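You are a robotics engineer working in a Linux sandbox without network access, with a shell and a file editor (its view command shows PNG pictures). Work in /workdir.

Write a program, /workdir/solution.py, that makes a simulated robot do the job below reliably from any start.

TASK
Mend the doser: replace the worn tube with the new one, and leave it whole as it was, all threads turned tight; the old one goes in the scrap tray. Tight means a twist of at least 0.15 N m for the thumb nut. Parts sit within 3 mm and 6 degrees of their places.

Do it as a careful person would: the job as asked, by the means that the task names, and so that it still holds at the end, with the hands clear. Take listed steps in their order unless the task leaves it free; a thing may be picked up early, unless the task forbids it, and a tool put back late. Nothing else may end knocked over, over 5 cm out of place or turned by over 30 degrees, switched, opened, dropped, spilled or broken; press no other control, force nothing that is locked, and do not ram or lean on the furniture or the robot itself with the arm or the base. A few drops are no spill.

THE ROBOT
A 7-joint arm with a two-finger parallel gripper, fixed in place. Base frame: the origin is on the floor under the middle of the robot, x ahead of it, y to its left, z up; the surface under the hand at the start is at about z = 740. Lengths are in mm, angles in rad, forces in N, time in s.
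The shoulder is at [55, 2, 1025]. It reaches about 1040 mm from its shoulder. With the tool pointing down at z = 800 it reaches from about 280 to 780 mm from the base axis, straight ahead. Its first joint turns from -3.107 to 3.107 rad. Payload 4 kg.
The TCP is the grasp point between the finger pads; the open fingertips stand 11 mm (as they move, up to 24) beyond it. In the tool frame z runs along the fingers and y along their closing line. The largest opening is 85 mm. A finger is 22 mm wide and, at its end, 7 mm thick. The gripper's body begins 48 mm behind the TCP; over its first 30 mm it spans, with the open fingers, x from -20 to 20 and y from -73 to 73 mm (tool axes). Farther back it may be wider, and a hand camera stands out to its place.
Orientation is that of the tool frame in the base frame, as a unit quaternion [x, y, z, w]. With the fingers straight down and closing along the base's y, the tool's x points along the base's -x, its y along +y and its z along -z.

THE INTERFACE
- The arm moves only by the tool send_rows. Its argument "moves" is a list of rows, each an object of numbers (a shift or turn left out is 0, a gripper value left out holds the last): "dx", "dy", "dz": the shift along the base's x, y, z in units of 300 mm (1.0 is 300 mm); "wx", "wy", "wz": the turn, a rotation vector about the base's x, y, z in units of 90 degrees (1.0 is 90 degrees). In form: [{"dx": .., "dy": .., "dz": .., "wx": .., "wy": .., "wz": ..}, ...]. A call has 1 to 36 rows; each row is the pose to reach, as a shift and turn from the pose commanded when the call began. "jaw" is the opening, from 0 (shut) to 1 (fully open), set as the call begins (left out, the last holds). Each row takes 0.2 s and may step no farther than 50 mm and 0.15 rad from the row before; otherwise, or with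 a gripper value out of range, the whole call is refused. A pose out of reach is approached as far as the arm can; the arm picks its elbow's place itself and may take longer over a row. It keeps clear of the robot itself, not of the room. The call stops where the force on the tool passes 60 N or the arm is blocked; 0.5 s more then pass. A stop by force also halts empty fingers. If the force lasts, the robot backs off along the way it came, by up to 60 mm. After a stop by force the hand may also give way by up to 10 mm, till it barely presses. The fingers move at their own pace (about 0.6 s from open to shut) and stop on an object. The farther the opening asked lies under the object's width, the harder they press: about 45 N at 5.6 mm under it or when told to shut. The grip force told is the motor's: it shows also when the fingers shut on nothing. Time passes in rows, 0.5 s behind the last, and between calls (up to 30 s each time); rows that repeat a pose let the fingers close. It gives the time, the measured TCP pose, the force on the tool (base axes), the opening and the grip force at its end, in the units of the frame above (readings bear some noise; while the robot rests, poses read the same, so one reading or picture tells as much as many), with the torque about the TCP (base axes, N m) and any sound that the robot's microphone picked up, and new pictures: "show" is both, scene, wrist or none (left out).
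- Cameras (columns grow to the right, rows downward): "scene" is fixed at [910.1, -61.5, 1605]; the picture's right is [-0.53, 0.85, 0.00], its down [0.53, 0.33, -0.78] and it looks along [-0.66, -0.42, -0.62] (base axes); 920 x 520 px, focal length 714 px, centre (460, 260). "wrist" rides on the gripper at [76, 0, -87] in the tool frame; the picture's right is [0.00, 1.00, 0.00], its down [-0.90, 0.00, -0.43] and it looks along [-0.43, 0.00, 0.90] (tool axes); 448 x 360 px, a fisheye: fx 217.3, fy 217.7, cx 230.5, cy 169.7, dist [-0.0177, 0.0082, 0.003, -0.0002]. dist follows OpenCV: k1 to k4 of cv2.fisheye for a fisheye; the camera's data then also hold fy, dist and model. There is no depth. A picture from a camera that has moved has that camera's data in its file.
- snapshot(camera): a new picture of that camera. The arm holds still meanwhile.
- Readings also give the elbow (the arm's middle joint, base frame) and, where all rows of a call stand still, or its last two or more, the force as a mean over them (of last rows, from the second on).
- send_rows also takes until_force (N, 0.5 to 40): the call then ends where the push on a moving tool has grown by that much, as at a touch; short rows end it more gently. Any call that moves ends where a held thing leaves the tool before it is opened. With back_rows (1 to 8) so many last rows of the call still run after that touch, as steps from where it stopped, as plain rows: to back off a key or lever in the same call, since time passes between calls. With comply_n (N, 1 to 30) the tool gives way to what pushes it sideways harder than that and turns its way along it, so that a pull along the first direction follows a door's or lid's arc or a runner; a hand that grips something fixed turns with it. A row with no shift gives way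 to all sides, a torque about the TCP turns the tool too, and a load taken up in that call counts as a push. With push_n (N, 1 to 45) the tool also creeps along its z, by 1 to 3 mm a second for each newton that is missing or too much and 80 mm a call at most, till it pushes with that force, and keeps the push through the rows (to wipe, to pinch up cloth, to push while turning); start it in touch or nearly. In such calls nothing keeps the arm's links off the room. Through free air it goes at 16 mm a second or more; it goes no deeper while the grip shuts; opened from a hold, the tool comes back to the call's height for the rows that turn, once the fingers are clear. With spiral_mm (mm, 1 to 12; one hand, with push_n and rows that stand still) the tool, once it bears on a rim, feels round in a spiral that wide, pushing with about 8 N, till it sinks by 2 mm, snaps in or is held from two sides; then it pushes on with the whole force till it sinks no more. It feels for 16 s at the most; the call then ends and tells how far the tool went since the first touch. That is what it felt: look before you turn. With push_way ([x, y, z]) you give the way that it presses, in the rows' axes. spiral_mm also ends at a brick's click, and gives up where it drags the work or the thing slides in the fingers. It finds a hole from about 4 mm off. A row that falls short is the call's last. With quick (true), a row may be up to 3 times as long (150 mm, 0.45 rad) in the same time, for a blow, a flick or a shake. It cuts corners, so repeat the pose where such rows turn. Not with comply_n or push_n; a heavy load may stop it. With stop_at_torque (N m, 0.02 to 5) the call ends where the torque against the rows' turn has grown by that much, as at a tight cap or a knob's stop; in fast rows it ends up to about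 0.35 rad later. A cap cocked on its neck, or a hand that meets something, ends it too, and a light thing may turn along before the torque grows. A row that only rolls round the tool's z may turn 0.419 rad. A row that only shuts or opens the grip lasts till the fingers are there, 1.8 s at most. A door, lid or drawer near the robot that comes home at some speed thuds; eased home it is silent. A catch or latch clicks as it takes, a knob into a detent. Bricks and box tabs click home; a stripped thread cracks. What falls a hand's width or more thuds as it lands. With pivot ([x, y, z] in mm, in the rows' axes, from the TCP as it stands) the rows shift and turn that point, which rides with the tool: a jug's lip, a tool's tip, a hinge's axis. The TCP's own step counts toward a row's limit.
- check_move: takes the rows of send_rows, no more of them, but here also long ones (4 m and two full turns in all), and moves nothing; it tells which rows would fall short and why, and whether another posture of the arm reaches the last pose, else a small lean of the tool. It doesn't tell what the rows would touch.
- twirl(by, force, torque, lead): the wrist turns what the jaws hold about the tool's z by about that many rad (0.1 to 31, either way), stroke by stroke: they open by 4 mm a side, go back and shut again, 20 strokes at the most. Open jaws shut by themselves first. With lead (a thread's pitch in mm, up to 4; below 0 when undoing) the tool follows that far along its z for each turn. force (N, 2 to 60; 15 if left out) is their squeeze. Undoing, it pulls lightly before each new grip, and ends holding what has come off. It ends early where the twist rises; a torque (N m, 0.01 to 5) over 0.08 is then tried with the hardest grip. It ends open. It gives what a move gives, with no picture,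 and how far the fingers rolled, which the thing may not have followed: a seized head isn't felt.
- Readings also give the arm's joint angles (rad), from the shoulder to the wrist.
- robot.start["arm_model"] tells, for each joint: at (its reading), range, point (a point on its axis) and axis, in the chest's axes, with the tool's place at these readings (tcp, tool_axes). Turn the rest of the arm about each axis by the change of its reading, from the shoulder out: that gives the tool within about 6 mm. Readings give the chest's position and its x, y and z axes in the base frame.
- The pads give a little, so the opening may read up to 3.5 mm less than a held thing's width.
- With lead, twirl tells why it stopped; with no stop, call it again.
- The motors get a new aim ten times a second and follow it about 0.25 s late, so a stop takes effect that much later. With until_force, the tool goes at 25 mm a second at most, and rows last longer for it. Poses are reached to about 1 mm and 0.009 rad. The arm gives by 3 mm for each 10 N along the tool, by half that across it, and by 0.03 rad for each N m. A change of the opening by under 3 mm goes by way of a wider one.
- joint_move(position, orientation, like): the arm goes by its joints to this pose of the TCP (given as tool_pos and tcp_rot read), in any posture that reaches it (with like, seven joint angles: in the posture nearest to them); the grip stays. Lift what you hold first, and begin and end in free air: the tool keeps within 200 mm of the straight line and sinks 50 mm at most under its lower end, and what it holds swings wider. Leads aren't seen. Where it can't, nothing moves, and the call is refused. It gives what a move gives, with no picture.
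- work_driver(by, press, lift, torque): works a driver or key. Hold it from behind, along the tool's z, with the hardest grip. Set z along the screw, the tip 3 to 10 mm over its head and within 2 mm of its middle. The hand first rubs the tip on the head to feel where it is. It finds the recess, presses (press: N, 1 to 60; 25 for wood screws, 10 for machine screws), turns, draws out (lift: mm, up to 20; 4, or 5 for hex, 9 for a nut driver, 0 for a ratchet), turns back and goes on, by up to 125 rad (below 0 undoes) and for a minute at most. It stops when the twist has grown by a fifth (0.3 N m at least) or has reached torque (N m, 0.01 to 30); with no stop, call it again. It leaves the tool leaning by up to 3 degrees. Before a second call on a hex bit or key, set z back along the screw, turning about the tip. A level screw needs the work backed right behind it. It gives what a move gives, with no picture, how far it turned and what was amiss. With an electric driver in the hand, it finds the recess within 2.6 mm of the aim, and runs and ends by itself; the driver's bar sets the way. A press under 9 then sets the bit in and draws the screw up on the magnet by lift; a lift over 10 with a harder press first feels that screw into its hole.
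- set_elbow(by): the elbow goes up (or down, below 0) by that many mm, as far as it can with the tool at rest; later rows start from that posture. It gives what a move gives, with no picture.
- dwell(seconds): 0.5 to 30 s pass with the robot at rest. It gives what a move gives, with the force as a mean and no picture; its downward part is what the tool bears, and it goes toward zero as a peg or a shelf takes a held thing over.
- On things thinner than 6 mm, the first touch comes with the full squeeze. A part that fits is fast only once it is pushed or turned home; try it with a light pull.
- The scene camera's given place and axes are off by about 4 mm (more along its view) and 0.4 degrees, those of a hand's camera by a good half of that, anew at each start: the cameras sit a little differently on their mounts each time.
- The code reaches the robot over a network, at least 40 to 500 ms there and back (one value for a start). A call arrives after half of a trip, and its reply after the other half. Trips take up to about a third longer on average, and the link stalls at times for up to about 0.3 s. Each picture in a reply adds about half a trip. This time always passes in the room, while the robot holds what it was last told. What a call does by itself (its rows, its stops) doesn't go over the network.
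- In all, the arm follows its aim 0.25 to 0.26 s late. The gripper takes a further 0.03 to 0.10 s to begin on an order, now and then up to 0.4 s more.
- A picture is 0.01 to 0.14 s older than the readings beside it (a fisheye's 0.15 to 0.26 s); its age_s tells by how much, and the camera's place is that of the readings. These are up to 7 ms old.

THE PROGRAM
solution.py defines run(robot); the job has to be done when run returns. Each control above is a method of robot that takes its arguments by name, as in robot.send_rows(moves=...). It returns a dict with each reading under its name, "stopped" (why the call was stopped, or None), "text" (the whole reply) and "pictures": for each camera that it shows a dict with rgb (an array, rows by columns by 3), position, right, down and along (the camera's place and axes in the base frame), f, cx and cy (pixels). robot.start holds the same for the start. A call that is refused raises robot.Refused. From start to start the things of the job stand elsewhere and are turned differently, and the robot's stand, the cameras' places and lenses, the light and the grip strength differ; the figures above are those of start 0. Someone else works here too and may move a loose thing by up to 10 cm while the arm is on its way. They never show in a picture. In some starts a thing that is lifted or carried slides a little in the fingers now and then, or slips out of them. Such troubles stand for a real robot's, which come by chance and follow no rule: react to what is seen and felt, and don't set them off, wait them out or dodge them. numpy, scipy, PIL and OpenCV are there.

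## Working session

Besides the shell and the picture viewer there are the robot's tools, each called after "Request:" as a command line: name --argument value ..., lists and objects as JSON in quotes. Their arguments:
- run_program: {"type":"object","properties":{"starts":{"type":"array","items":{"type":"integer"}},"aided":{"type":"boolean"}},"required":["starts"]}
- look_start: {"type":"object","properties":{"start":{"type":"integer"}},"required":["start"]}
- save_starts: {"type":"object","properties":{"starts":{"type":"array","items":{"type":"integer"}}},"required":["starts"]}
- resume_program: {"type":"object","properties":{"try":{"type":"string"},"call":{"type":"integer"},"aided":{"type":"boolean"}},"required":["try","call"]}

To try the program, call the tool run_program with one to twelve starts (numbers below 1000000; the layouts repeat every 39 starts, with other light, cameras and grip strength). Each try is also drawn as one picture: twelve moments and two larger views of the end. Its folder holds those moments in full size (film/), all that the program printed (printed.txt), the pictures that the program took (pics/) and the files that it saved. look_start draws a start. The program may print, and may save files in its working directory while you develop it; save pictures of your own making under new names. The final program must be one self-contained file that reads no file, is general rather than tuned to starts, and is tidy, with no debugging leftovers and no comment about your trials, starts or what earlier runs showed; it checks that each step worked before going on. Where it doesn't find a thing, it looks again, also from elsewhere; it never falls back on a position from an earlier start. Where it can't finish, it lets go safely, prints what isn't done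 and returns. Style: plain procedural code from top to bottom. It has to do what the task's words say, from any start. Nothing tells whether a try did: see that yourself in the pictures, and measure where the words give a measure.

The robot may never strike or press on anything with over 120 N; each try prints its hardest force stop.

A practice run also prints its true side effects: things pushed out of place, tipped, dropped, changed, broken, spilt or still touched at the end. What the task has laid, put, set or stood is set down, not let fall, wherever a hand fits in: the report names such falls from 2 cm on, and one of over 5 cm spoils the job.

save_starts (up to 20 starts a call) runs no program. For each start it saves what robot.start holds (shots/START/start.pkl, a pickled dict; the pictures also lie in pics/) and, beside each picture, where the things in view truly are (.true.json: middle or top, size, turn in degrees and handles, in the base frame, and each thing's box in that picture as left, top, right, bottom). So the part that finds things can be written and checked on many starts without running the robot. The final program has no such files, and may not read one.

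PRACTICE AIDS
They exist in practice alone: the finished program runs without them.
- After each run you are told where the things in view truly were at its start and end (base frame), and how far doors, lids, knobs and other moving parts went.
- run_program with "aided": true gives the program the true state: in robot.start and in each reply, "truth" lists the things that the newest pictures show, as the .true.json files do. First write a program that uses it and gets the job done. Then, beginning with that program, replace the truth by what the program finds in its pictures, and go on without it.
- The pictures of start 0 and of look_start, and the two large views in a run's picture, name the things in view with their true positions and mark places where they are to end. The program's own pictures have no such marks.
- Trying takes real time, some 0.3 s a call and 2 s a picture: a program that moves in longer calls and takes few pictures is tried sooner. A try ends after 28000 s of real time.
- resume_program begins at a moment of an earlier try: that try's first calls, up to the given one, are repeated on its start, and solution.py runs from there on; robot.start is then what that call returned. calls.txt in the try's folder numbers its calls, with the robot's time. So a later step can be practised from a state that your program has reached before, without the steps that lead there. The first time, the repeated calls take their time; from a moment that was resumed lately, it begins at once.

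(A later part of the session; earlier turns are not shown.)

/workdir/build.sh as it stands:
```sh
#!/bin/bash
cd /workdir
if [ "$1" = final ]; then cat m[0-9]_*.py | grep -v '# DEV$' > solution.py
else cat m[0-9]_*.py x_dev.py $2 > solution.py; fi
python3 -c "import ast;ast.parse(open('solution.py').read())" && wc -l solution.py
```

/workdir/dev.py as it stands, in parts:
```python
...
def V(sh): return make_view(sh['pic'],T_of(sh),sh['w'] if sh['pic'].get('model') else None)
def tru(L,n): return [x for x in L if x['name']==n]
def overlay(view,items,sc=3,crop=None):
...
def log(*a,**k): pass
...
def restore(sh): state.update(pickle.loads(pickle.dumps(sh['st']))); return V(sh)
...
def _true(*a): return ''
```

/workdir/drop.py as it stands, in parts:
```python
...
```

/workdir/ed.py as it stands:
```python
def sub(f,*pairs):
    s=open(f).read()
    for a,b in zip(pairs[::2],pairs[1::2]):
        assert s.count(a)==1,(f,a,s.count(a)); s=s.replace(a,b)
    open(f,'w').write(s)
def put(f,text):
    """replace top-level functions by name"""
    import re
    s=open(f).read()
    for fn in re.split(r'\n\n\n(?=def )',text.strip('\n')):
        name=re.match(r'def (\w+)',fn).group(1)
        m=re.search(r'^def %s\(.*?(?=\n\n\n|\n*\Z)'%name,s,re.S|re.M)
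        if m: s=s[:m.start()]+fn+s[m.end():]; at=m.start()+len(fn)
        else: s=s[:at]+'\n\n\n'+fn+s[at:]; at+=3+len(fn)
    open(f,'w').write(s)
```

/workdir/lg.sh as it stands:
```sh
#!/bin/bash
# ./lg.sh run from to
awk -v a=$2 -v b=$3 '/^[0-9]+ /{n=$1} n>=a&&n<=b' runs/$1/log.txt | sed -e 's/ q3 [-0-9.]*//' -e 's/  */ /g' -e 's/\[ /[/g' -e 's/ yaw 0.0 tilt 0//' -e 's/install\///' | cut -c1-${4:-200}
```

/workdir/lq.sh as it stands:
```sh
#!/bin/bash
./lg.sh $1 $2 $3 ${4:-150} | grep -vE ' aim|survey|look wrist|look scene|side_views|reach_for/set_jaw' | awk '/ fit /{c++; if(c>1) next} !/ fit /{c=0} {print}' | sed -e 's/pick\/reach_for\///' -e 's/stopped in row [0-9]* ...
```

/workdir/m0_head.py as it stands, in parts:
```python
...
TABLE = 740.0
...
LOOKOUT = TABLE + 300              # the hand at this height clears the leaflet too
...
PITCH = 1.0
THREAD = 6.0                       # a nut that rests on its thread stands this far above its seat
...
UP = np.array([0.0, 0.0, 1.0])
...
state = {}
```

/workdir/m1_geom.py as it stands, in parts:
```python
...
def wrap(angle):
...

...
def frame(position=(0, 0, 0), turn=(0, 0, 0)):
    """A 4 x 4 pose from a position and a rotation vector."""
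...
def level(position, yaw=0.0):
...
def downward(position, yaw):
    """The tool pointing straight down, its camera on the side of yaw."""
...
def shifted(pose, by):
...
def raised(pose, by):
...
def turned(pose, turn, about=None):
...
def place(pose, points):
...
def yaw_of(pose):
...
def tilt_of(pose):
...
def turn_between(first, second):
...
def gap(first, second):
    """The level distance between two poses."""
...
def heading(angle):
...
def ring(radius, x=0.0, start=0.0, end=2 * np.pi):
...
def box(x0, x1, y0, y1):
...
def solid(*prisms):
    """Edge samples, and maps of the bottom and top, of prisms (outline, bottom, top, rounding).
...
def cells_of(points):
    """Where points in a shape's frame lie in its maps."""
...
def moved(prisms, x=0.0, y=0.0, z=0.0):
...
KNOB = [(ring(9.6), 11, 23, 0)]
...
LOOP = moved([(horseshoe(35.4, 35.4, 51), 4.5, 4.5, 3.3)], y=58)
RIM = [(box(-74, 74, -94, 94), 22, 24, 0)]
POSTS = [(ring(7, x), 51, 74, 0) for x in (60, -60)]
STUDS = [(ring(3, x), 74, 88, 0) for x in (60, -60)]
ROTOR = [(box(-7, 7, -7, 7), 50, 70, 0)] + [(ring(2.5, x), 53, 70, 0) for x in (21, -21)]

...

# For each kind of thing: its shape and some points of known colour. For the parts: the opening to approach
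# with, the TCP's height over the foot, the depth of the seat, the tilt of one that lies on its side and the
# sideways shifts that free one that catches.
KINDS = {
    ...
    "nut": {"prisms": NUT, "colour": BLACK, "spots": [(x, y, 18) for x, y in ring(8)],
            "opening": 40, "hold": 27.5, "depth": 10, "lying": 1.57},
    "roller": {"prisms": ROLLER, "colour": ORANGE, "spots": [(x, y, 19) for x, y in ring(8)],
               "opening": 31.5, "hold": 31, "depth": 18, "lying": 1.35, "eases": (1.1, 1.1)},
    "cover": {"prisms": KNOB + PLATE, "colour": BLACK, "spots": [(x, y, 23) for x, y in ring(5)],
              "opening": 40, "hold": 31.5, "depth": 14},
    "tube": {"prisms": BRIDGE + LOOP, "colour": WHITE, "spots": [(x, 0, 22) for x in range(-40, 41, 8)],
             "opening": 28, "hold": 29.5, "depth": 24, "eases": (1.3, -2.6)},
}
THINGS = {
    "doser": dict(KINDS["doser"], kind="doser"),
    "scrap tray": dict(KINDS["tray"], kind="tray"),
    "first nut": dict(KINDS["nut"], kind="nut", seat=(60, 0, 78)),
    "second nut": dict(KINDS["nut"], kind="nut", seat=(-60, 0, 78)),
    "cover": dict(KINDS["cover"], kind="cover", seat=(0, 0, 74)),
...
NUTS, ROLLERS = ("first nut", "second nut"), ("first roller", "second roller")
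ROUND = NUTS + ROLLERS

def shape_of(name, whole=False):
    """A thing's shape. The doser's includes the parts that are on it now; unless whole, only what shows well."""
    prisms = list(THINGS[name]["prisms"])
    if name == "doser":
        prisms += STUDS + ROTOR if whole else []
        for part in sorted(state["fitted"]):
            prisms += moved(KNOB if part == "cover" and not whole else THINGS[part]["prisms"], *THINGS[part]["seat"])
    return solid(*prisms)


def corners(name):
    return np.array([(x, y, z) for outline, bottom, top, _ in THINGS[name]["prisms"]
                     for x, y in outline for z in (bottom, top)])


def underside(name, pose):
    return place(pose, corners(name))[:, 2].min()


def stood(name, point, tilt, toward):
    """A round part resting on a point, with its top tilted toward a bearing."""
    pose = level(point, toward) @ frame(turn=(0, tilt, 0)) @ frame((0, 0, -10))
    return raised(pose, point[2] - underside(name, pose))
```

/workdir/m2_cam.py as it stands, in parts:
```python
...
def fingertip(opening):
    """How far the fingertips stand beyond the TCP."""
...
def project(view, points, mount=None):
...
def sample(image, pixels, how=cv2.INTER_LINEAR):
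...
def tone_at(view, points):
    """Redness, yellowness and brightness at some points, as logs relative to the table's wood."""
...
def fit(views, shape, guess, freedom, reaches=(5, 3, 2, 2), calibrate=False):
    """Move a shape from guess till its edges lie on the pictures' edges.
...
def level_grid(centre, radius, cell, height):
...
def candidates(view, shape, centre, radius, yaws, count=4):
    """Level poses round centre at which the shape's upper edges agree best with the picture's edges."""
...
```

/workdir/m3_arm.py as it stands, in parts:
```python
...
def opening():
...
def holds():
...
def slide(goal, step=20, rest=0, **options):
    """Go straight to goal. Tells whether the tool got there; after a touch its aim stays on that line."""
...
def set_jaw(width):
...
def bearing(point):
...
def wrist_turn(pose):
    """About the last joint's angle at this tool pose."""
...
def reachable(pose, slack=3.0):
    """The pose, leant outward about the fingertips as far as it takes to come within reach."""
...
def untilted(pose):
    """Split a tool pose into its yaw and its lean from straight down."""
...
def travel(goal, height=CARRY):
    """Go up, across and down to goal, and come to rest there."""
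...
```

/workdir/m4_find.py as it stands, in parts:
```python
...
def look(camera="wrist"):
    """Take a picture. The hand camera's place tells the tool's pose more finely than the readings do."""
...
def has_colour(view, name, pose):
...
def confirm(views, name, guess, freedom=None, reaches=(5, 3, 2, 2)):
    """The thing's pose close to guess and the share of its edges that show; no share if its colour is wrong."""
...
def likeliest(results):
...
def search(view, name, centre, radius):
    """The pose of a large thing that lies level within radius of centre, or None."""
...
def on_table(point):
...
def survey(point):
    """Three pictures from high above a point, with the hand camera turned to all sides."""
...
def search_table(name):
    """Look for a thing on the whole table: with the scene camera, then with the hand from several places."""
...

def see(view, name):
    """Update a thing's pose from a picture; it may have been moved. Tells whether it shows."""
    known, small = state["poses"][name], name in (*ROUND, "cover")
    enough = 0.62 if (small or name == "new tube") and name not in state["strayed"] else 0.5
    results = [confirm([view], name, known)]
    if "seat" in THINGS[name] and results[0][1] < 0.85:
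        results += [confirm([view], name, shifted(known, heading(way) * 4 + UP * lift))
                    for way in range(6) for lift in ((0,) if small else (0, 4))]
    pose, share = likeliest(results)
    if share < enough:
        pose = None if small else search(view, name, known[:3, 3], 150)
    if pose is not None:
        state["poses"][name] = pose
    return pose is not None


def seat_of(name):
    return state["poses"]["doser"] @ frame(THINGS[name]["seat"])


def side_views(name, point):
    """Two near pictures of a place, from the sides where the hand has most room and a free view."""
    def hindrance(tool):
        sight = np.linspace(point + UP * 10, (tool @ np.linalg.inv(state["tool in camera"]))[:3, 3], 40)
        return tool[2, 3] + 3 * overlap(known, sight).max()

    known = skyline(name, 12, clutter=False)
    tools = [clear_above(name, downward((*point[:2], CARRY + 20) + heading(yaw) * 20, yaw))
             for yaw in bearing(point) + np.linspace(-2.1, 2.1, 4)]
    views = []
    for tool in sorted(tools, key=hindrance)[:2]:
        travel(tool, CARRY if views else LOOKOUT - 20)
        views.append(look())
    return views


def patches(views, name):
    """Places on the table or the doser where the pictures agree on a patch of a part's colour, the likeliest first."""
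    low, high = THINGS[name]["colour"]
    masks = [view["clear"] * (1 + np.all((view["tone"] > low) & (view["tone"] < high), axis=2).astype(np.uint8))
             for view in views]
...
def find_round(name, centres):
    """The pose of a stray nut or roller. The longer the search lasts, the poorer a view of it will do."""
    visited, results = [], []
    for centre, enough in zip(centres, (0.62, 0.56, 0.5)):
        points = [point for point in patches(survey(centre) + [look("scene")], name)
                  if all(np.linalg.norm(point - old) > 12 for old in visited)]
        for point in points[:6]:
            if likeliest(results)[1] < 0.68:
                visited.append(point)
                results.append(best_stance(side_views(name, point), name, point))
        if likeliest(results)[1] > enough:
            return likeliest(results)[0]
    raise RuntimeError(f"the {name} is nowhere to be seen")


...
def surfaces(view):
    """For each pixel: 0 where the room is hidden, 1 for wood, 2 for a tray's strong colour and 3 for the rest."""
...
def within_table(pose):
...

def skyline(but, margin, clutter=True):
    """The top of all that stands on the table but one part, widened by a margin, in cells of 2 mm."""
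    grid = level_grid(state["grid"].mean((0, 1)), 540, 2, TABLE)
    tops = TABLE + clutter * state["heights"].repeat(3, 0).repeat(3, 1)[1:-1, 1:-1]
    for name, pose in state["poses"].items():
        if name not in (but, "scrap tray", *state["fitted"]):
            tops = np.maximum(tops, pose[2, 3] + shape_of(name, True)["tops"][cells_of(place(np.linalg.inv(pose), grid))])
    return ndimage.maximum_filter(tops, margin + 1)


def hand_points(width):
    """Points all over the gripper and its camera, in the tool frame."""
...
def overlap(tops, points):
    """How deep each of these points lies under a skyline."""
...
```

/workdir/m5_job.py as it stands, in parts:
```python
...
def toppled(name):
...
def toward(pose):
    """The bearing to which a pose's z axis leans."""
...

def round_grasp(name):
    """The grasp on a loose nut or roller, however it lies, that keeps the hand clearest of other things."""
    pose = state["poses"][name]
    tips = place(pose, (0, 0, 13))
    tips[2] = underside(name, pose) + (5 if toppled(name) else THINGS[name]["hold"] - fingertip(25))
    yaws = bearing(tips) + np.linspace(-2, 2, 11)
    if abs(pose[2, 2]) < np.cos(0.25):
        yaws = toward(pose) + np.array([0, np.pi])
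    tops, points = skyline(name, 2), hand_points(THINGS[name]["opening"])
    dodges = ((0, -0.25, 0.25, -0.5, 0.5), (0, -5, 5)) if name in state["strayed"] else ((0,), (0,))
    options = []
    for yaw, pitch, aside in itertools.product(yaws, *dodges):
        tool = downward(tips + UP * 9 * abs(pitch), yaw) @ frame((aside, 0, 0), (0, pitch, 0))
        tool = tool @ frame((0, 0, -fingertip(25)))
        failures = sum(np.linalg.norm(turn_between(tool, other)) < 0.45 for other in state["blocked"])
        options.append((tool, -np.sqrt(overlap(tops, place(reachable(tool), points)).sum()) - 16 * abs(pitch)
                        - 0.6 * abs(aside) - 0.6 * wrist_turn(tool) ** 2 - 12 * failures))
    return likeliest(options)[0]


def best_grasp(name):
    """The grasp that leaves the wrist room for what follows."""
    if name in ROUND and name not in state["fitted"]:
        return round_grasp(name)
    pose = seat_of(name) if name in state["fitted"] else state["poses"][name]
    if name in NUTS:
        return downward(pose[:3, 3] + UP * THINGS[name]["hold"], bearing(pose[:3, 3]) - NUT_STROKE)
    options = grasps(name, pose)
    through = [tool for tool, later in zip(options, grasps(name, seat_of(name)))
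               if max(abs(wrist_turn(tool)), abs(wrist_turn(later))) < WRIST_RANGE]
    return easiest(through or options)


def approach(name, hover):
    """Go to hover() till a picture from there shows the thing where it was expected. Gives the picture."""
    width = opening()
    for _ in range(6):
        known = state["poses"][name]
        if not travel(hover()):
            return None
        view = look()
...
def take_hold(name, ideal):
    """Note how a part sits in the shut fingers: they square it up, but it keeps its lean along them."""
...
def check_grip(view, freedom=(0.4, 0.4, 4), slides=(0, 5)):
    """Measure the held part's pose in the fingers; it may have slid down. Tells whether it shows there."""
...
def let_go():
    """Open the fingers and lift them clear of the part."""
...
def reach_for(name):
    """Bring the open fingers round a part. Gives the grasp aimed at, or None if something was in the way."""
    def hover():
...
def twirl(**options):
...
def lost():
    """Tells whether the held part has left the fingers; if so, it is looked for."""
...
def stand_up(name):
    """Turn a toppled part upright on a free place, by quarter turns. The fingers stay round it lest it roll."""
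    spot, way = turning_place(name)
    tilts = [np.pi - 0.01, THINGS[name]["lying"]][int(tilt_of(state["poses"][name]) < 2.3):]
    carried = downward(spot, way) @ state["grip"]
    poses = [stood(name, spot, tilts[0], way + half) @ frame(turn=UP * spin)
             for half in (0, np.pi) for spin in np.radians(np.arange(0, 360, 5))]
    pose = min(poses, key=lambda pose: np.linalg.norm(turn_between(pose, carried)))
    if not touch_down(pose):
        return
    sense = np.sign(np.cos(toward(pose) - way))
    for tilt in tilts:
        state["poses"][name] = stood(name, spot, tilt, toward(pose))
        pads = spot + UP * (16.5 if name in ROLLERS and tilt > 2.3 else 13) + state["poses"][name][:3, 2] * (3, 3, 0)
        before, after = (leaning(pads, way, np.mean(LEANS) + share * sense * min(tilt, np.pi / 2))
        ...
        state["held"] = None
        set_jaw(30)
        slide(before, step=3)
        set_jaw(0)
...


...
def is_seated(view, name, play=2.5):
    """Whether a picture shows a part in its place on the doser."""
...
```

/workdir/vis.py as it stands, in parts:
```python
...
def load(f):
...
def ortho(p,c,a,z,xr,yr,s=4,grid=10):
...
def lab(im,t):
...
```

```bash
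cd /workdir && cat > e1.py <<'E'
from ed import *
put('m4_find.py','''
def see(view, name):
    """Update a thing's pose from a picture; it may have been moved. Tells whether it shows."""
    known, small = state["poses"][name], name in (*ROUND, "cover")
    enough, sure = (0.45, 0.5) if "seat" not in THINGS[name] else (0.62, 0.82)
    if name in (*state["strayed"], "worn tube"):
        enough = min(enough, 0.5)
    results = [confirm([view], name, known)]
    if results[0][1] < sure:
        results += [confirm([view], name, shifted(known, heading(way) * 4 + UP * lift))
                    for way in range(6) for lift in ((0, 4) if THINGS[name]["kind"] == "tube" else (0,))]
    if likeliest(results)[1] < sure and not small and (pose := search(view, name, known[:3, 3], 150)) is not None:
        results.append(confirm([view], name, pose))
    pose, share = likeliest(results)
    if share > enough:
        state["poses"][name] = pose
    return share > enough


def patches(views, name):
    """Places on the table or the doser where the pictures agree on a patch of a part's colour, the likeliest first."""
    low, high = THINGS[name]["colour"]
    masks = [view["clear"] * (1 + np.all((view["tone"] > low) & (view["tone"] < high), axis=2).astype(np.uint8))
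             for view in views]
    known, found = skyline(name, 4, clutter=False), []
    for floor, radius in ((0, 540), (50, 75), (70, 75), (78, 75)):
        grid = level_grid(state["poses"]["doser"][:3, 3], radius, 3, TABLE + floor + 12)
        seen = np.array([sample(mask, project(view, grid), cv2.INTER_NEAREST) for view, mask in zip(views, masks)])
        hits = (seen == 2).sum(0)
        agreed = (hits >= 2) * (hits / np.maximum((seen > 0).sum(0), 1)) ** 2
        score = ndimage.gaussian_filter(agreed, 2) - ndimage.gaussian_filter(agreed, 7)
        for cell in zip(*np.nonzero((score == ndimage.maximum_filter(score, 7)) & (score > 0.2))):
            spot = level(grid[cell] - UP * 12)
            if within_table(spot) and not overlap(known, grid[cell][None]).any():
                clutter = clutter_at(spot)
                doubt = (150 + gap(spot, state["poses"][name])) * (1 + 0.3 * (clutter > 0) + (clutter > 30))
                found.append((score[cell] / doubt, spot[:3, 3]))
    log("patches", [(round(150 * float(s), 2), p.round().tolist()) for s, p in sorted(found, key=lambda r: -r[0])[:3]])  # DEV
    return [point for _, point in sorted(found, key=lambda result: -result[0])]


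def best_stance(views, name, point):
    """How a round part lies near a point: upright, on its head, on its side or askew. Gives its pose and a score."""
    points = [near for near in patches(views, name) if np.linalg.norm(near[:2] - point[:2]) < 25]
    known, core = skyline(name, 0, clutter=False), corners(name) * 0.6 + UP * 5
    pegs = [raised(seat_of(twin), THREAD * (name in NUTS)) for twin in (NUTS if name in NUTS else ROLLERS)
            if twin not in state["fitted"] and gap(seat_of(twin), level(point)) < 30]
    results = [confirm(views, name, raised(peg, lift), (1, 1, 3, 0.05, 0.05, 0)) for peg in pegs for lift in (0, 4)]
    if likeliest(results)[1] > 0.62:
        return likeliest(results)[0], 1
    for start in points[:3] + [point]:
        tilts, freedom = [THINGS[name]["lying"]], (4, 4, 1, 0.02, 0.02, 0.3)
        if gap(level(start), state["poses"]["doser"]) < 100:
            tilts, freedom = tilts + [0.7, 2.3], (4, 4, 6, 0.1, 0.1, 0.3)
        elif clutter_at(level(start)):
            freedom = (4, 4, 4, 0.05, 0.05, 0.3)
        for tilt, way in [(0, 0), (np.pi, 0), *itertools.product(tilts, np.radians(np.arange(0, 360, 30)))]:
            pose, share = confirm(views, name, stood(name, start, tilt, way), freedom, (7, 5, 3, 2, 2))
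            sunk = np.mean(overlap(known, place(pose, core)) > 0) + 0.1 * max(TABLE - 1 - underside(name, pose), 0)
            # Seen from above, an upright part has the fewest edges, so its share comes cheapest.
            results.append((pose, share - 0.5 * sunk - 0.06 * (tilt_of(pose) < 0.6)))
    return likeliest(results)


def find_flat(views, name, centre):
    """The pose of the cover or a tube near centre: on the table, in its seat or leaning on something; or None."""
    def rated(guess, freedom=(4, 4, 6, 0.1, 0.1, 0.1)):
        pose, share = confirm(views, name, guess, freedom, (9, 6, 4, 3, 2, 2))
        return pose, share - np.mean(overlap(known, place(pose, waist)) > 3) - 0.3 * (clutter_at(pose) > 200)

    known, samples = skyline(name, 0, clutter=False), shape_of(name)["samples"]
    waist = np.column_stack([samples[:, :2], samples[:, 4:6].mean(1)])
    guesses = [seat_of(name)] + [search(view, name, centre, 260) for view in views]
    results = [rated(guess) for guess in guesses if guess is not None]
    leans = [np.zeros(3)] + [heading(way) * tilt for tilt in (0.3, 0.6) for way in np.radians(np.arange(0, 360, 45))]
    for lean, middle, view in itertools.product(leans, centre + np.outer((25, 55, 85), UP), views):
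        if likeliest(results)[1] < (0.64 if lean.any() else 0.72):
            leant = dict(view, given=turned(view["given"], -lean, middle))
            if (guess := search(leant, name, middle, 110)) is not None:
                results.append(rated(turned(guess, lean, middle), (8, 8, 15, 0.2, 0.2, 0.1)))
    pose, share = likeliest(results)
    log("   FLAT %.2f" % share, pose[:3, 3].round(), "tilt %.0f" % np.degrees(tilt_of(pose)), _true(name, pose))  # DEV
    return pose if share > 0.57 else None


def find_again(name):
    """Look from above for a thing that is not where it was: round that place first, then to both sides."""
    last = on_table(state["poses"][name][:3, 3])
    centres = last + np.outer((0, 220, -220), np.cross(UP, heading(bearing(last))))
    pose = find_round(name, centres) if name in ROUND else None
    for centre in centres:
        if pose is None and THINGS[name]["kind"] in ("cover", "tube"):
            pose = find_flat(survey(centre), name, last)
    if pose is None and name in (*ROUND, "cover"):
        raise RuntimeError(f"the {name} is nowhere to be seen")
    state["poses"][name] = search_table(name) if pose is None else pose
    state["strayed"].add(name)


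def map_table(views, scenes):
    """Keep the table's outline and, for a grid round the doser, the rough height of things and the bare room."""
    doser = state["poses"]["doser"]
    trays = []
    for height in (0, 30, 60, 95):
        grid = level_grid(doser[:3, 3], 540, 6, TABLE + height)
        seen = np.array([sample(surfaces(view), project(view, grid), cv2.INTER_NEAREST) for view in views + scenes])
        wood, tray, rest = ((seen[:len(views)] == kind).sum(0) for kind in (1, 2, 3))
        trays.append(ndimage.binary_fill_holes((tray > rest) & (wood == 0)))
        if height == 0:
            covered = np.where(wood + tray + rest, wood <= tray + rest, (seen != 1).all(0))
            heights, on_tray = 4.0 * covered, tray > wood + rest
        else:
            heights[(rest >= 2) & (wood + tray == 0) & ~on_tray] = height + 10
    state["room"] = ndimage.distance_transform_edt(np.pad(heights == 0, 1))[1:-1, 1:-1] * 6
    heights[(np.abs(place(np.linalg.inv(doser), grid)[..., :2] + (0, 9)) < (97, 90)).all(2)] = 0
    heights[covered & (ndimage.uniform_filter(1.0 * (covered & (heights > 100)), 13) > 0.25)] = LOOKOUT - TABLE - 30
    floors = ndimage.binary_opening(trays[0] & trays[1], iterations=2)
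    rims = 24.0 * (floors & ~ndimage.binary_erosion(floors, np.ones((3, 3))))
    state["grid"], state["heights"] = grid[..., :2], np.maximum(ndimage.maximum_filter(heights, 3), rims)
    state["table"] = cv2.convexHull(state["grid"][state["room"] > 12].astype(np.float32))


def clutter_at(pose):
    cell = (pose[:2, 3] - state["grid"][0, 0]) / 6
    return sample(state["heights"], cell[None, None], cv2.INTER_NEAREST)[0, 0]
''')
sub('m4_find.py','''            return likeliest(results)[0]
    raise RuntimeError(f"the {name} is nowhere to be seen")
''','''            return likeliest(results)[0]
    return None
''','The pose of a stray nut or roller. The','The pose of a stray nut or roller, or None. The')
E
python3 e1.py; cat tmap.py
```

```text
from dev import *
ims=[]
for d in sorted(glob.glob('runs/016_*'))+['runs/015_start217','runs/015_start227','runs/015_start206','runs/015_start199']:
    old=pickle.load(open(d+'/shots.pkl','rb')); restore(old[14])
    cal=[s for s in old if 'calibrate' in s['who'] and s['pic'].get('model')][-6:]
    map_table([V(s) for s in cal],[V(s) for s in old[:12] if not s['pic'].get('model')][:3:2])
    h=state['heights']; im=np.zeros((*h.shape,3),np.uint8)
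    for t,c in ((0,(200,170,120)),(4,(60,60,60)),(40,(0,200,200)),(70,(0,200,0)),(105,(255,255,0)),(270,(255,0,0))): im[h==t]=c
    im=cv2.resize(im,None,fx=2,fy=2,interpolation=0)
    cv2.polylines(im,[((state['table']-state['grid'][0,0])/3).astype(np.int32)],True,(255,255,255))
    for s in old[:14]:
        for x in s['truth']:
            if x['name'] in('doser leaflet','pump barrel'): cv2.circle(im,tuple(map(int,(x['centre'][:2]-state['grid'][0,0])/3)),4,(255,0,255),1)
    ims.append(lab(im[::-1],d[-3:]))
grid(ims,4,sc=0.75)
```

```bash
cd /workdir && cat > tmap.py <<'E'
from dev import *
ims=[]
for d in sorted(glob.glob('runs/020_*'))[:4]+sorted(glob.glob('runs/019_*'))[:4]:
    old=pickle.load(open(d+'/shots.pkl','rb')); restore(old[14])
    cal=[s for s in old if 'calibrate' in s['who'] and s['pic'].get('model')][-6:]
    map_table([V(s) for s in cal],[V(s) for s in old[:12] if not s['pic'].get('model')][:3:2])
    h=state['heights']; im=np.zeros((*h.shape,3),np.uint8)
    for t,c in ((0,(200,170,120)),(4,(60,60,60)),(24,(0,0,255)),(40,(0,200,200)),(70,(0,200,0)),(105,(255,255,0)),(270,(255,0,0))): im[h==t]=c
    im=cv2.resize(im,None,fx=3,fy=3,interpolation=0)
    for s in old[:14]:
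        for x in s['truth']:
            if 'tray' in x['name']:
                P=place(level(x['centre'],np.radians(x['yaw'])),corners('scrap tray'))[::2,:2]
                for p in P: cv2.circle(im,tuple(map(int,(p-state['grid'][0,0])/2+1.5)),2,(255,0,255),-1)
    ims.append(lab(im[::-1][70:-70,70:-70],d[-3:]))
grid(ims,4)
E
python3 tmap.py
```

```text
(no output)
```

View /workdir/v/a.png

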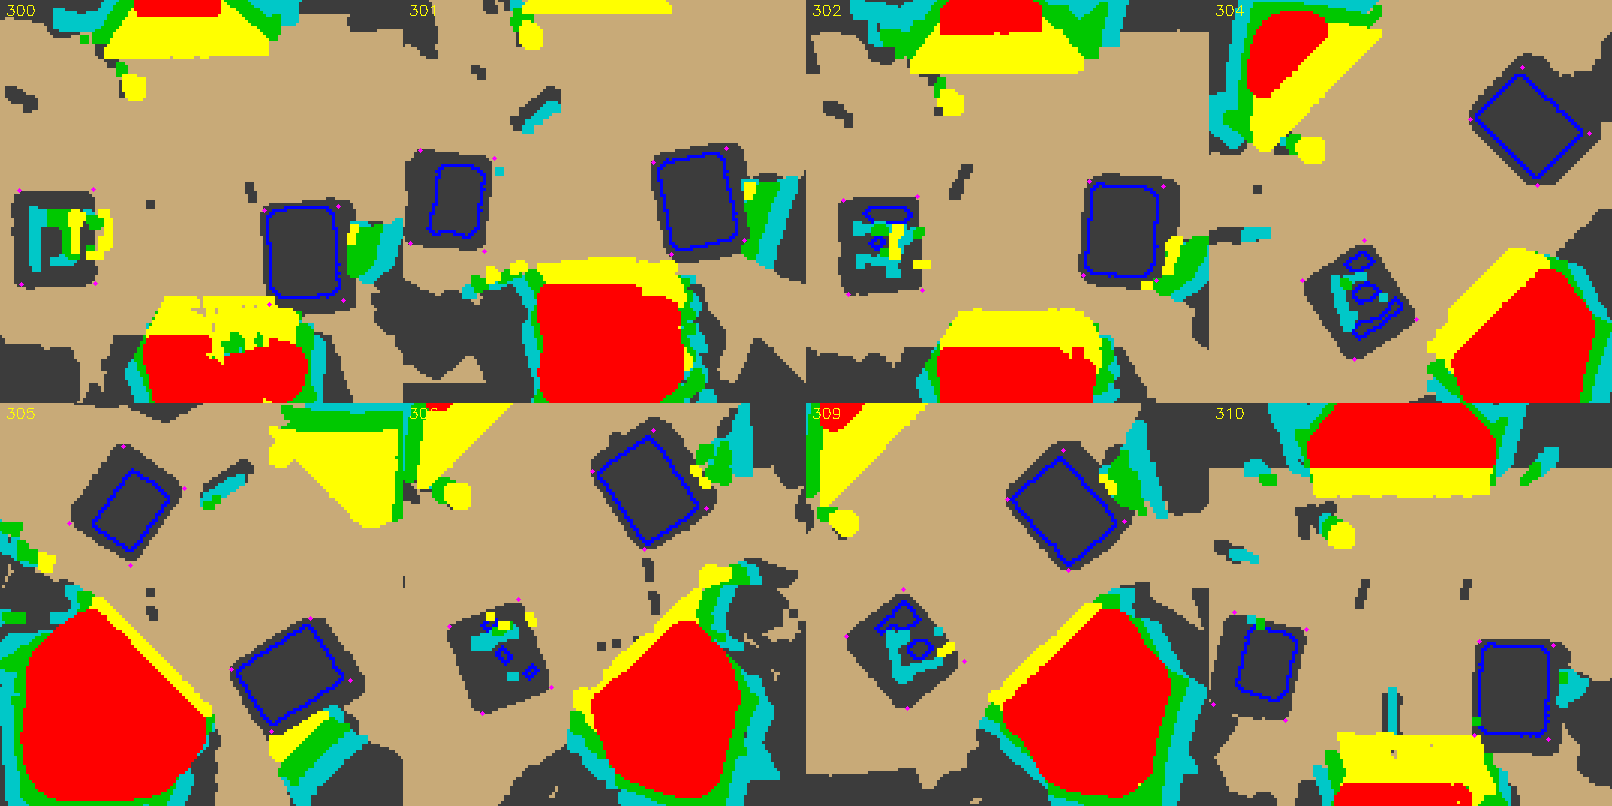

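```bash
cd /workdir && cat > t.py <<'E'
from dev import *
seen=set()
for d in sorted(glob.glob('runs/020_*')+glob.glob('runs/019_*')):
    old=pickle.load(open(d+'/shots.pkl','rb')); restore(old[14]); o=[]
    for s in old[:8]:
        for x in s['truth']:
            if 'tray' in x['name'] and x['name'] not in seen: seen.add(x['name']); print(x)
            if 'blue' in x['name'] and s['pic'].get('model') and len(o)<2: o.append(tone_at(V(s),place(level(on_table(x['centre']),np.radians(x['yaw'])),[(a,b,5) for a,b in ring(40)])).round(2))
    print(d[-3:],*o)
old=pickle.load(open('runs/020_start308/shots.pkl','rb')); s=[s for s in old if s['n']==222][0]; x=tru(s['truth'],'blue spares tray')[0]
a=ortho(s['pic'],x['centre'],np.radians(x['yaw']),748,(-90,90),(-90,90),3)
s=[s for s in old if 'scrap' in s['who']][0]; x=tru(s['truth'],'scrap')[0]
grid([a[:,:,::-1],ortho(s['pic'],x['top'],np.radians(x['yaw']),764,(-110,110),(-110,110),2.5)[:,:,::-1]],2)
E
python3 t.py
```

```text
{'name': 'scrap tray', 'centre': [648.0, 319.0, 752.0], 'size': [150.0, 190.0, 25.0], 'yaw': 123.0, 'tilt': 0, 'foot_top_z': [740.0, 765.0]}
{'name': 'blue spares tray', 'centre': [320.0, 657.0, 744.0], 'size': [140.0, 170.0, 8.0], 'yaw': 145.0, 'tilt': 0, 'foot_top_z': [740.0, 748.0]}
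305 [-0.44 -0.54 -0.46] [-0.48 -0.58 -0.42]
306 [-0.17 -0.22 -0.17] [-0.19 -0.22 -0.08]
309 [-0.42 -0.54 -0.47] [-0.38 -0.53 -0.43]
310 [-0.49 -0.58 -0.48] [-0.5  -0.59 -0.49]
316 [-0.39 -0.52 -0.5 ] [-0.33 -0.46 -0.46]
317 [-0.5  -0.59 -0.45] [-0.48 -0.6  -0.43]
334 [-0.23 -0.34 -0.4 ] [-0.33 -0.44 -0.47]
335 [-0.31 -0.45 -0.41] [nan nan nan]
300 [nan nan nan] [-0.16 -0.22 -0.18]
301 [nan nan nan] [-0.51 -0.6  -0.44]
302 [-0.17 -0.23 -0.08] [-0.21 -0.33 -0.3 ]
304 [-0.3  -0.4  -0.47] [-0.25 -0.32 -0.41]
307 [-0.43 -0.54 -0.37] [-0.48 -0.58 -0.38]
308 [-0.16 -0.2  -0.13] [-0.18 -0.24 -0.12]
312 [-0.13 -0.26 -0.3 ] [-0.16 -0.24 -0.16]
313 [-0.17 -0.21 -0.13] [-0.19 -0.25 -0.19]
```

View /workdir/v/a.png

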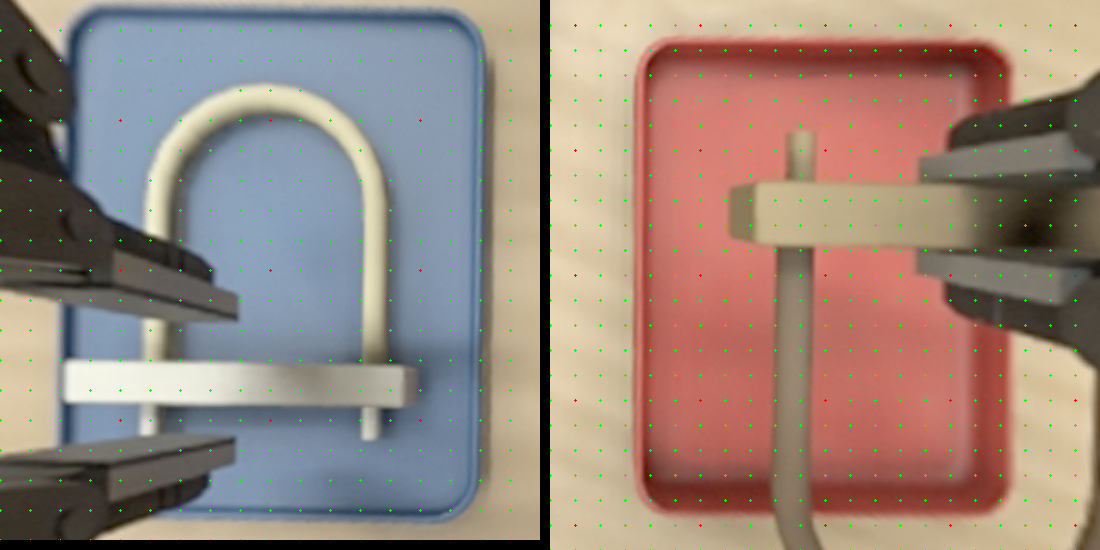

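```bash
cd /workdir && cat > e1.py <<'E'
from ed import *
sub('m4_find.py','''    trays = []
''','','''        trays.append(ndimage.binary_fill_holes((tray > rest) & (wood == 0)))
''','','''    floors = ndimage.binary_opening(trays[0] & trays[1], iterations=2)
    rims = 24.0 * (floors & ~ndimage.binary_erosion(floors, np.ones((3, 3))))
''','','np.maximum(ndimage.maximum_filter(heights, 3), rims)','ndimage.maximum_filter(heights, 3)')
put('m4_find.py','''
def skyline(but, margin, clutter=True):
    """The top of all that stands on the table but one part, widened by a margin, in cells of 2 mm."""
    grid = level_grid(state["grid"].mean((0, 1)), 540, 2, TABLE)
    tops = TABLE + clutter * state["heights"].repeat(3, 0).repeat(3, 1)[1:-1, 1:-1]
    for name, pose in state["poses"].items():
        if name not in (but, *state["fitted"]):
            cells = cells_of(place(np.linalg.inv(pose), grid))
            tops = np.maximum(tops, pose[2, 3] + shape_of(name, whole=True)["tops"][cells])
    return ndimage.maximum_filter(tops, margin + 1)
''')
put('m1_geom.py','''
def shape_of(name, whole=False):
    """A thing's shape; unless whole, only what shows well. The doser's includes the parts that are on it now."""
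    prisms = list(THINGS[name]["prisms"])
    if name == "scrap tray" and whole:
        prisms = WALLS
    if name == "doser":
        prisms += STUDS + ROTOR if whole else []
        for part in sorted(state["fitted"]):
            prisms += moved(KNOB if part == "cover" and not whole else THINGS[part]["prisms"], *THINGS[part]["seat"])
    return solid(*prisms)


def underside(name, pose):
    return place(pose, corners(name))[:, 2].min()


def mismatch(name, first, second):
    """How far apart a thing's corners are at two poses. A round part's spin doesn't count."""
    points = np.outer((0, 18), UP) if name in ROUND else corners(name)
    return np.linalg.norm(place(first, points) - place(second, points), axis=1).max()
''')
sub('m1_geom.py','''RIM = [(box(-74, 74, -94, 94), 22, 24, 0)]
''','''RIM = [(box(-74, 74, -94, 94), 22, 24, 0)]
WALLS = ([(box(x - 2, x + 2, -95, 95), 0, 25, 0) for x in (-73, 73)]
         + [(box(-75, 75, y - 2, y + 2), 0, 25, 0) for y in (-93, 93)])
''','"opening": 40, "hold": 27.5','"width": 24.5, "opening": 40, "hold": 27.5','"opening": 31.5,','"width": 24.5, "opening": 31.5,','"opening": 40, "hold": 31.5','"width": 20, "opening": 40, "hold": 31.5','"opening": 28,','"width": 12, "opening": 28,',
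'''For the parts: the opening to approach
# with, the TCP's height over the foot, the depth of the seat, the tilt of one that lies on its side and the
# sideways shifts that free one that catches.''','''For the parts: the width that is gripped,
# the opening to approach with, the TCP's height over the foot, the depth of the seat, the tilt of one that lies
# on its side and the sideways shifts that free one that catches.''')
put('m5_job.py','''
def round_grasp(name):
    """The grasp on a loose nut or roller, however it lies, that keeps the hand clearest of other things."""
    pose = state["poses"][name]
    # Each way to take it: the tool's yaw, the place along the part's axis and a handicap.
    ways = [(yaw, 13, 0) for yaw in bearing(pose[:3, 3]) + np.linspace(-2, 2, 21)]
    if abs(pose[2, 2]) < np.cos(0.25):
        ways = [(toward(pose) + half, 13, 0) for half in (0, np.pi)]
    if abs(pose[2, 2]) < 0.35:
        ways += [(toward(pose) + quarter, 9, 12) for quarter in (np.pi / 2, -np.pi / 2)]
    height = underside(name, pose) + (5 if toppled(name) else THINGS[name]["hold"] - fingertip(25))
    tops, points = skyline(name, 2), hand_points(THINGS[name]["opening"])
    dodges = ((0, -0.25, 0.25, -0.5, 0.5), (0, -5, 5)) if name in state["strayed"] else ((0,), (0,))
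    options = []
    for (yaw, along, handicap), pitch, aside in itertools.product(ways, *dodges):
        tips = downward((*place(pose, UP * along)[:2], height + 9 * abs(pitch)), yaw)
        tool = tips @ frame((aside, 0, 0), (0, pitch, 0)) @ frame((0, 0, -fingertip(25)))
        failures = sum(np.linalg.norm(turn_between(tool, other)) < 0.45 for other in state["blocked"])
        options.append((tool, -np.sqrt(overlap(tops, place(reachable(tool), points)).sum()) - 16 * abs(pitch)
                        - 0.6 * abs(aside) - 0.6 * wrist_turn(tool) ** 2 - 12 * failures - handicap))
    return likeliest(options)[0]


def approach(name, hover):
    """Go to hover() till two looks in a row show the thing at the same place. Gives the last picture."""
    width, steady = opening(), False
    for _ in range(6):
        known = state["poses"][name]
        if not travel(hover()):
            return None
        view = look()
        shows = see(view, name) or steady
        if not shows:
            find_again(name)
            if not state["held"]:
                set_jaw(width)
        steady = mismatch(name, known, state["poses"][name]) < 11
        if shows and steady:
            return view
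    raise RuntimeError(f"the {name} can't be made out from near by")


def pick(name):
    """Take a part from the doser or from where it lies. Tells whether it is held."""
    ideal = reach_for(name)
    if ideal is None:
        return False
    set_jaw(0)
    take_hold(name, ideal)
    alone = opening() < THINGS[name]["width"] + 1.8
    if holds() and alone and name in NUTS and name in state["fitted"]:
        for _ in range(5):
            if twirl(by=-31, lead=-PITCH):
                break
    if not holds() or not alone:
        let_go()
        state["blocked"].append(ideal)
        if name in state["fitted"] and not is_seated(look(), name, 2.5 + THREAD * (name in NUTS)):
            state["fitted"].remove(name)
            find_again(name)
        return False
    if not toppled(name):
        check_grip(look(), (2, 2, 0.3), slides=(0,))
    return lift(name)


def lift(name):
    """Draw the gripped part straight up, unless it is caught. Tells whether it came along."""
    start = state["aim"]
    if not slide(raised(start, THINGS[name]["depth"] + 4), step=4, until_force=12) and holds():
        slide(start, step=2)
        let_go()
        if gap(state["poses"][name], seat_of(name)) < 4:
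            state["fitted"].add(name)
        return False
    state["fitted"].discard(name)
    state["strayed"].discard(name)
    state["blocked"] = []
    return not lost()
''')
sub('m5_job.py','carried = downward(spot, way) @ state["grip"]','carried = downward(spot, way - 0.3 * (way - bearing(spot))) @ state["grip"]','        set_jaw(30)\n','        set_jaw(34)\n')
E
python3 e1.py; python3 ep.py '020_*' && cat > t.py <<'E'
from dev import *
import time
EP=pickle.load(open('ep.pkl','rb'))
for k,(run,name,st,E,x) in enumerate(EP):
    state.update(st); t0=time.time()
    if not x or (run in('304','313') and E[0]['n']>345): continue
    c=np.array(x['centre'])
    if name in ROUND:
        sv=[s for s in E if 'side_views' in s['who']]; pairs=[sv[i:i+2] for i in range(0,len(sv),2)]
        pairs=[p for p in pairs if all(np.linalg.norm(s['p'][:2]-c[:2])<38 for s in p)]
        if not pairs: print(k,run,'-'); continue
        P=patches([V(s) for s in E[2:6]],name); j=min(range(len(P)),key=lambda j:np.linalg.norm(P[j][:2]-c[:2])); 
        pose,share=best_stance([V(s) for s in pairs[0]],name,P[j]); mid=(0,0,9)
        state['poses'][name]=pose; state['strayed'].add(name); state['blocked']=[]; t0=time.time(); g=round_grasp(name)
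        ex='rank %d s%.2f grasp yaw-tray %.0f -axis %.0f lean %.0f'%(j,share,np.degrees(untilted(g)[0]-yaw_of(state['poses']['scrap tray']))%180,np.degrees(untilted(g)[0]-toward(pose))%180,180-np.degrees(tilt_of(g)))
    else:
        pose=find_flat([V(s) for s in E[2:5]],name,on_table(state['poses'][name][:3,3])); mid=(0,0,12) if name=='cover' else (0,40,10.5); ex=''
    print(k,run,name,E[0]['n'],'t%d'%x['tilt'],pose is not None and 't%.0f e%.0f'%(np.degrees(tilt_of(pose)),np.linalg.norm(place(pose,mid)-c)),ex,'%.0fs'%(time.time()-t0),flush=True)
E
timeout 560 python3 t.py
```

```text
0 300 first nut 32 t180 t179 e1 rank 0 s0.78 grasp yaw-tray 93 -axis 55 lean 0 0s
1 300 first roller 208 t0 t1 e1 rank 0 s0.73 grasp yaw-tray 91 -axis 50 lean 29 0s
2 301 second nut 63 t0 t1 e1 rank 0 s0.73 grasp yaw-tray 180 -axis 99 lean 0 0s
3 301 cover 140 t7 False  75s
4 302 first nut 36 t90 t90 e0 rank 0 s0.67 grasp yaw-tray 56 -axis 90 lean 0 0s
5 304 second nut 64 t180 t179 e1 rank 0 s0.85 grasp yaw-tray 87 -axis 137 lean 0 0s
6 304 worn tube 181 t0 t2 e2  3s
7 304 first roller 238 t78 t77 e0 rank 0 s0.72 grasp yaw-tray 53 -axis 180 lean 14 0s
8 304 second roller 299 t5 t2 e1 rank 1 s1.00 grasp yaw-tray 164 -axis 100 lean 0 0s
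9 307 cover 70 t0 t0 e3  2s
10 307 first nut 222 t180 t180 e1 rank 4 s0.87 grasp yaw-tray 54 -axis 112 lean 0 0s
11 308 first roller 96 t180 t179 e2 rank 0 s0.91 grasp yaw-tray 70 -axis 78 lean 0 0s
12 308 first roller 133 t78 t77 e6 rank 0 s0.81 grasp yaw-tray 122 -axis 0 lean 0 0s
13 308 first roller 308 t0 t1 e1 rank 0 s0.89 grasp yaw-tray 76 -axis 78 lean 0 0s
14 308 second roller 350 t0 t1 e2 rank 0 s0.89 grasp yaw-tray 99 -axis 88 lean 0 0s
15 312 first nut 36 t0 t0 e2 rank 0 s0.87 grasp yaw-tray 153 -axis 58 lean 0 0s
16 312 second nut 82 t0 t0 e2 rank 0 s0.92 grasp yaw-tray 80 -axis 156 lean 0 0s
17 312 first roller 141 t76 t78 e2 rank 1 s0.73 grasp yaw-tray 14 -axis 0 lean 0 0s
18 312 second roller 208 t180 t178 e2 rank 0 s0.86 grasp yaw-tray 70 -axis 131 lean 0 0s
19 312 new tube 295 t5 t6 e3  2s
20 312 first roller 333 t0 t6 e1 rank 0 s1.00 grasp yaw-tray 170 -axis 163 lean 0 0s
21 313 first roller 88 t78 t77 e2 rank 0 s0.82 grasp yaw-tray 78 -axis 0 lean 0 0s
22 313 first roller 131 t76 t77 e1 rank 0 s0.79 grasp yaw-tray 164 -axis 0 lean 0 0s
23 313 second roller 194 t180 t180 e2 rank 0 s0.81 grasp yaw-tray 115 -axis 95 lean 14 0s
24 313 second roller 328 t6 t3 e1 rank 2 s1.00 grasp yaw-tray 152 -axis 55 lean 0 0s
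```

```bash
cd /workdir && cat > t.py <<'E'
from dev import *
run,name,st,E,x=pickle.load(open('ep.pkl','rb'))[3]; state.update(st); views=[V(s) for s in E[2:5]]
P=level(np.array(x['centre'])-UP*12,np.radians(x['yaw']))
R=[confirm(views,name,turned(P,heading(w)*0.12),(4,4,6,.1,.1,.1),(9,6,4,3,2,2)) for w in range(6)]
p,s=likeliest(R); print(s,p[:3,3],np.degrees(tilt_of(p)),[round(fit([v],shape_of(name),p,(.1,.1,0,0,0,0),(2,))[1],2) for v in views],[tone_at(v,place(p,THINGS[name]['spots'])).round(2) for v in views])
grid([overlay(v,[(shape_of(name),p)],3,(480,420)) for v in [V(E[0])]+views],4)
E
python3 t.py
```

```text
0.6602739726027397 [ 102.24832502 -625.16261363  820.93219503] 6.924993508064104 [np.float64(0.7), np.float64(0.64), np.float64(0.65)] [array([-0.15, -0.22, -0.52], dtype=float32), array([-0.15, -0.25, -0.59], dtype=float32), array([-0.14, -0.22, -0.56], dtype=float32)]
```

View /workdir/v/a.png

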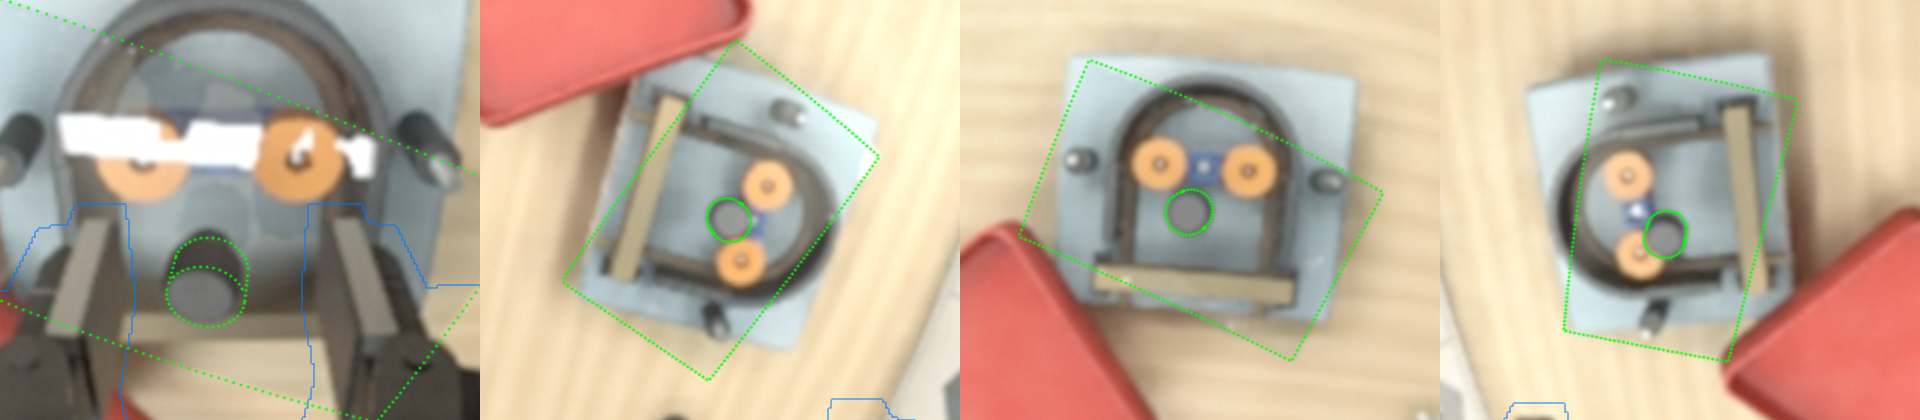

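```bash
cd /workdir && cp ep.pkl ep020.pkl && python3 ep.py '018_*' && cp ep.pkl ep018.pkl && cat > e1.py <<'E'
from ed import *
sub('m4_find.py','def find_flat(views, name, centre):','''def flat_guesses(views, name, centre):
    """Poses at which the cover or a tube may lie near centre, the plain ones first."""
    leans = [np.zeros(3)] + [heading(way) * tilt for tilt in (0.3, 0.6) for way in np.radians(np.arange(0, 360, 45))]
    middles = centre + np.outer((20, 50, 80), UP)
    yield seat_of(name)
    for view in views:
        if (pose := search(view, name, centre, 260)) is not None:
            yield pose
    if name == "cover":
        # The clear plate barely shows against the doser, but its knob does.
        shape = solid(*KNOB)
        knob, _ = likeliest(fit(views, shape, guess, (5, 5, 15, 0, 0, 0), (9, 5, 3, 2, 2)) for middle in middles
                            for view in views for guess in candidates(view, shape, middle, 200, [0], 12)
                            if has_colour(view, name, guess))
        for lean, yaw in itertools.product(leans * (knob is not None), np.radians(np.arange(-90, 90, 12))):
            yield turned(turned(knob, UP * (yaw_of(state["poses"][name]) + yaw)), lean, place(knob, UP * 20))
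    for lean, middle in itertools.product(leans, middles):
        leant = dict(views[1], given=turned(views[1]["given"], -lean, middle))
        if (pose := search(leant, name, middle, 110)) is not None:
            yield turned(pose, lean, middle)


def find_flat(views, name, centre):''')
put('m4_find.py','''
def find_flat(views, name, centre):
    """The pose of the cover or a tube near centre: on the table, in its seat or leaning on something; or None."""
    known, samples = skyline(name, 0, clutter=False), shape_of(name)["samples"]
    waist = np.column_stack([samples[:, :2], samples[:, 4:6].mean(1)])
    results = []
    for guess in flat_guesses(views, name, centre):
        pose, share = confirm(views, name, guess, (5, 5, 10, 0.15, 0.15, 0.1), (9, 6, 4, 3, 2, 2))
        sunk = np.mean(overlap(known, place(pose, waist)) > 3)
        results.append((pose, share - sunk - 0.3 * (clutter_at(pose) > 200)))
        if results[-1][1] > 0.74:
            break
    pose, share = likeliest(results)
    log("   FLAT %.2f" % share, pose[:3, 3].round(), "tilt %.0f" % np.degrees(tilt_of(pose)), _true(name, pose))  # DEV
    return pose if share > 0.57 else None
''')
E
python3 e1.py; cat > tf.py <<'E'
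from dev import *
import time,sys
def log(*a): print(a[0],end=' ')
EP=pickle.load(open(sys.argv[1],'rb'))
for i,(run,name,st,E,x) in enumerate(EP):
    if (name=='cover' or 'tube' in name) and i%int(sys.argv[2])==int(sys.argv[3]):
        state.update(st); views=[V(s) for s in E[2:5]]; t0=time.time()
        p=find_flat(views,name,on_table(state['poses'][name][:3,3]))
        mid=(0,0,12) if name=='cover' else (0,40,10.5)
        print(i,name,x and x['tilt'],'%.0fs'%(time.time()-t0),p is not None and 'e%s t%.0f y%s'%(x and round(np.linalg.norm(place(p,mid)-x['centre'])),np.degrees(tilt_of(p)),x and round(np.degrees(wrap(yaw_of(p)-np.radians(x['yaw']))))),end=' | ',flush=True)
E
(timeout 570 python3 tf.py ep018.pkl 2 0 > o0.txt &  timeout 570 python3 tf.py ep018.pkl 2 1 > o1.txt; wait); cat o0.txt o1.txt; timeout 200 python3 tf.py ep020.pkl 1 0
```

```text
6 new tube 4 1s e3 t4 y-1 | 22 new tube 0 0s e3 t1 y0 | 24 cover 0 47s e3 t4 y-1 | 36 worn tube 22 2s e2 t21 y0 | 42 cover 0 1s e1 t1 y0 | 44 worn tube 0 26s e2 t4 y0 | 46 cover 0 1s e1 t0 y0 | 54 new tube 0 1s e1 t1 y0 | 56 cover 16 5s e1 t17 y0 | 58 cover 0 1s e1 t0 y0 | 64 cover None 4s eNone t20 yNone | 3 cover 0 1s e2 t0 y0 | 9 cover 1 53s e3 t3 y0 | 29 cover None 1s eNone t0 yNone | 35 cover 152 17s e21 t28 y0 | 37 new tube 10 2s e2 t8 y0 | 39 cover 180 48s e14 t17 y1 | 57 cover 17 5s e1 t18 y0 | 65 worn tube None 1s eNone t14 yNone | 67 cover 0 1s e2 t0 y0 | 3 cover 7 42s e2 t7 y-1 | 6 worn tube 0 1s e2 t2 y0 | 9 cover 0 1s e3 t0 y0 | 19 new tube 5 0s e3 t6 y-1 | 
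```

```bash
cd /workdir && ./build.sh dev drop.py
```

```text
1493 solution.py
```

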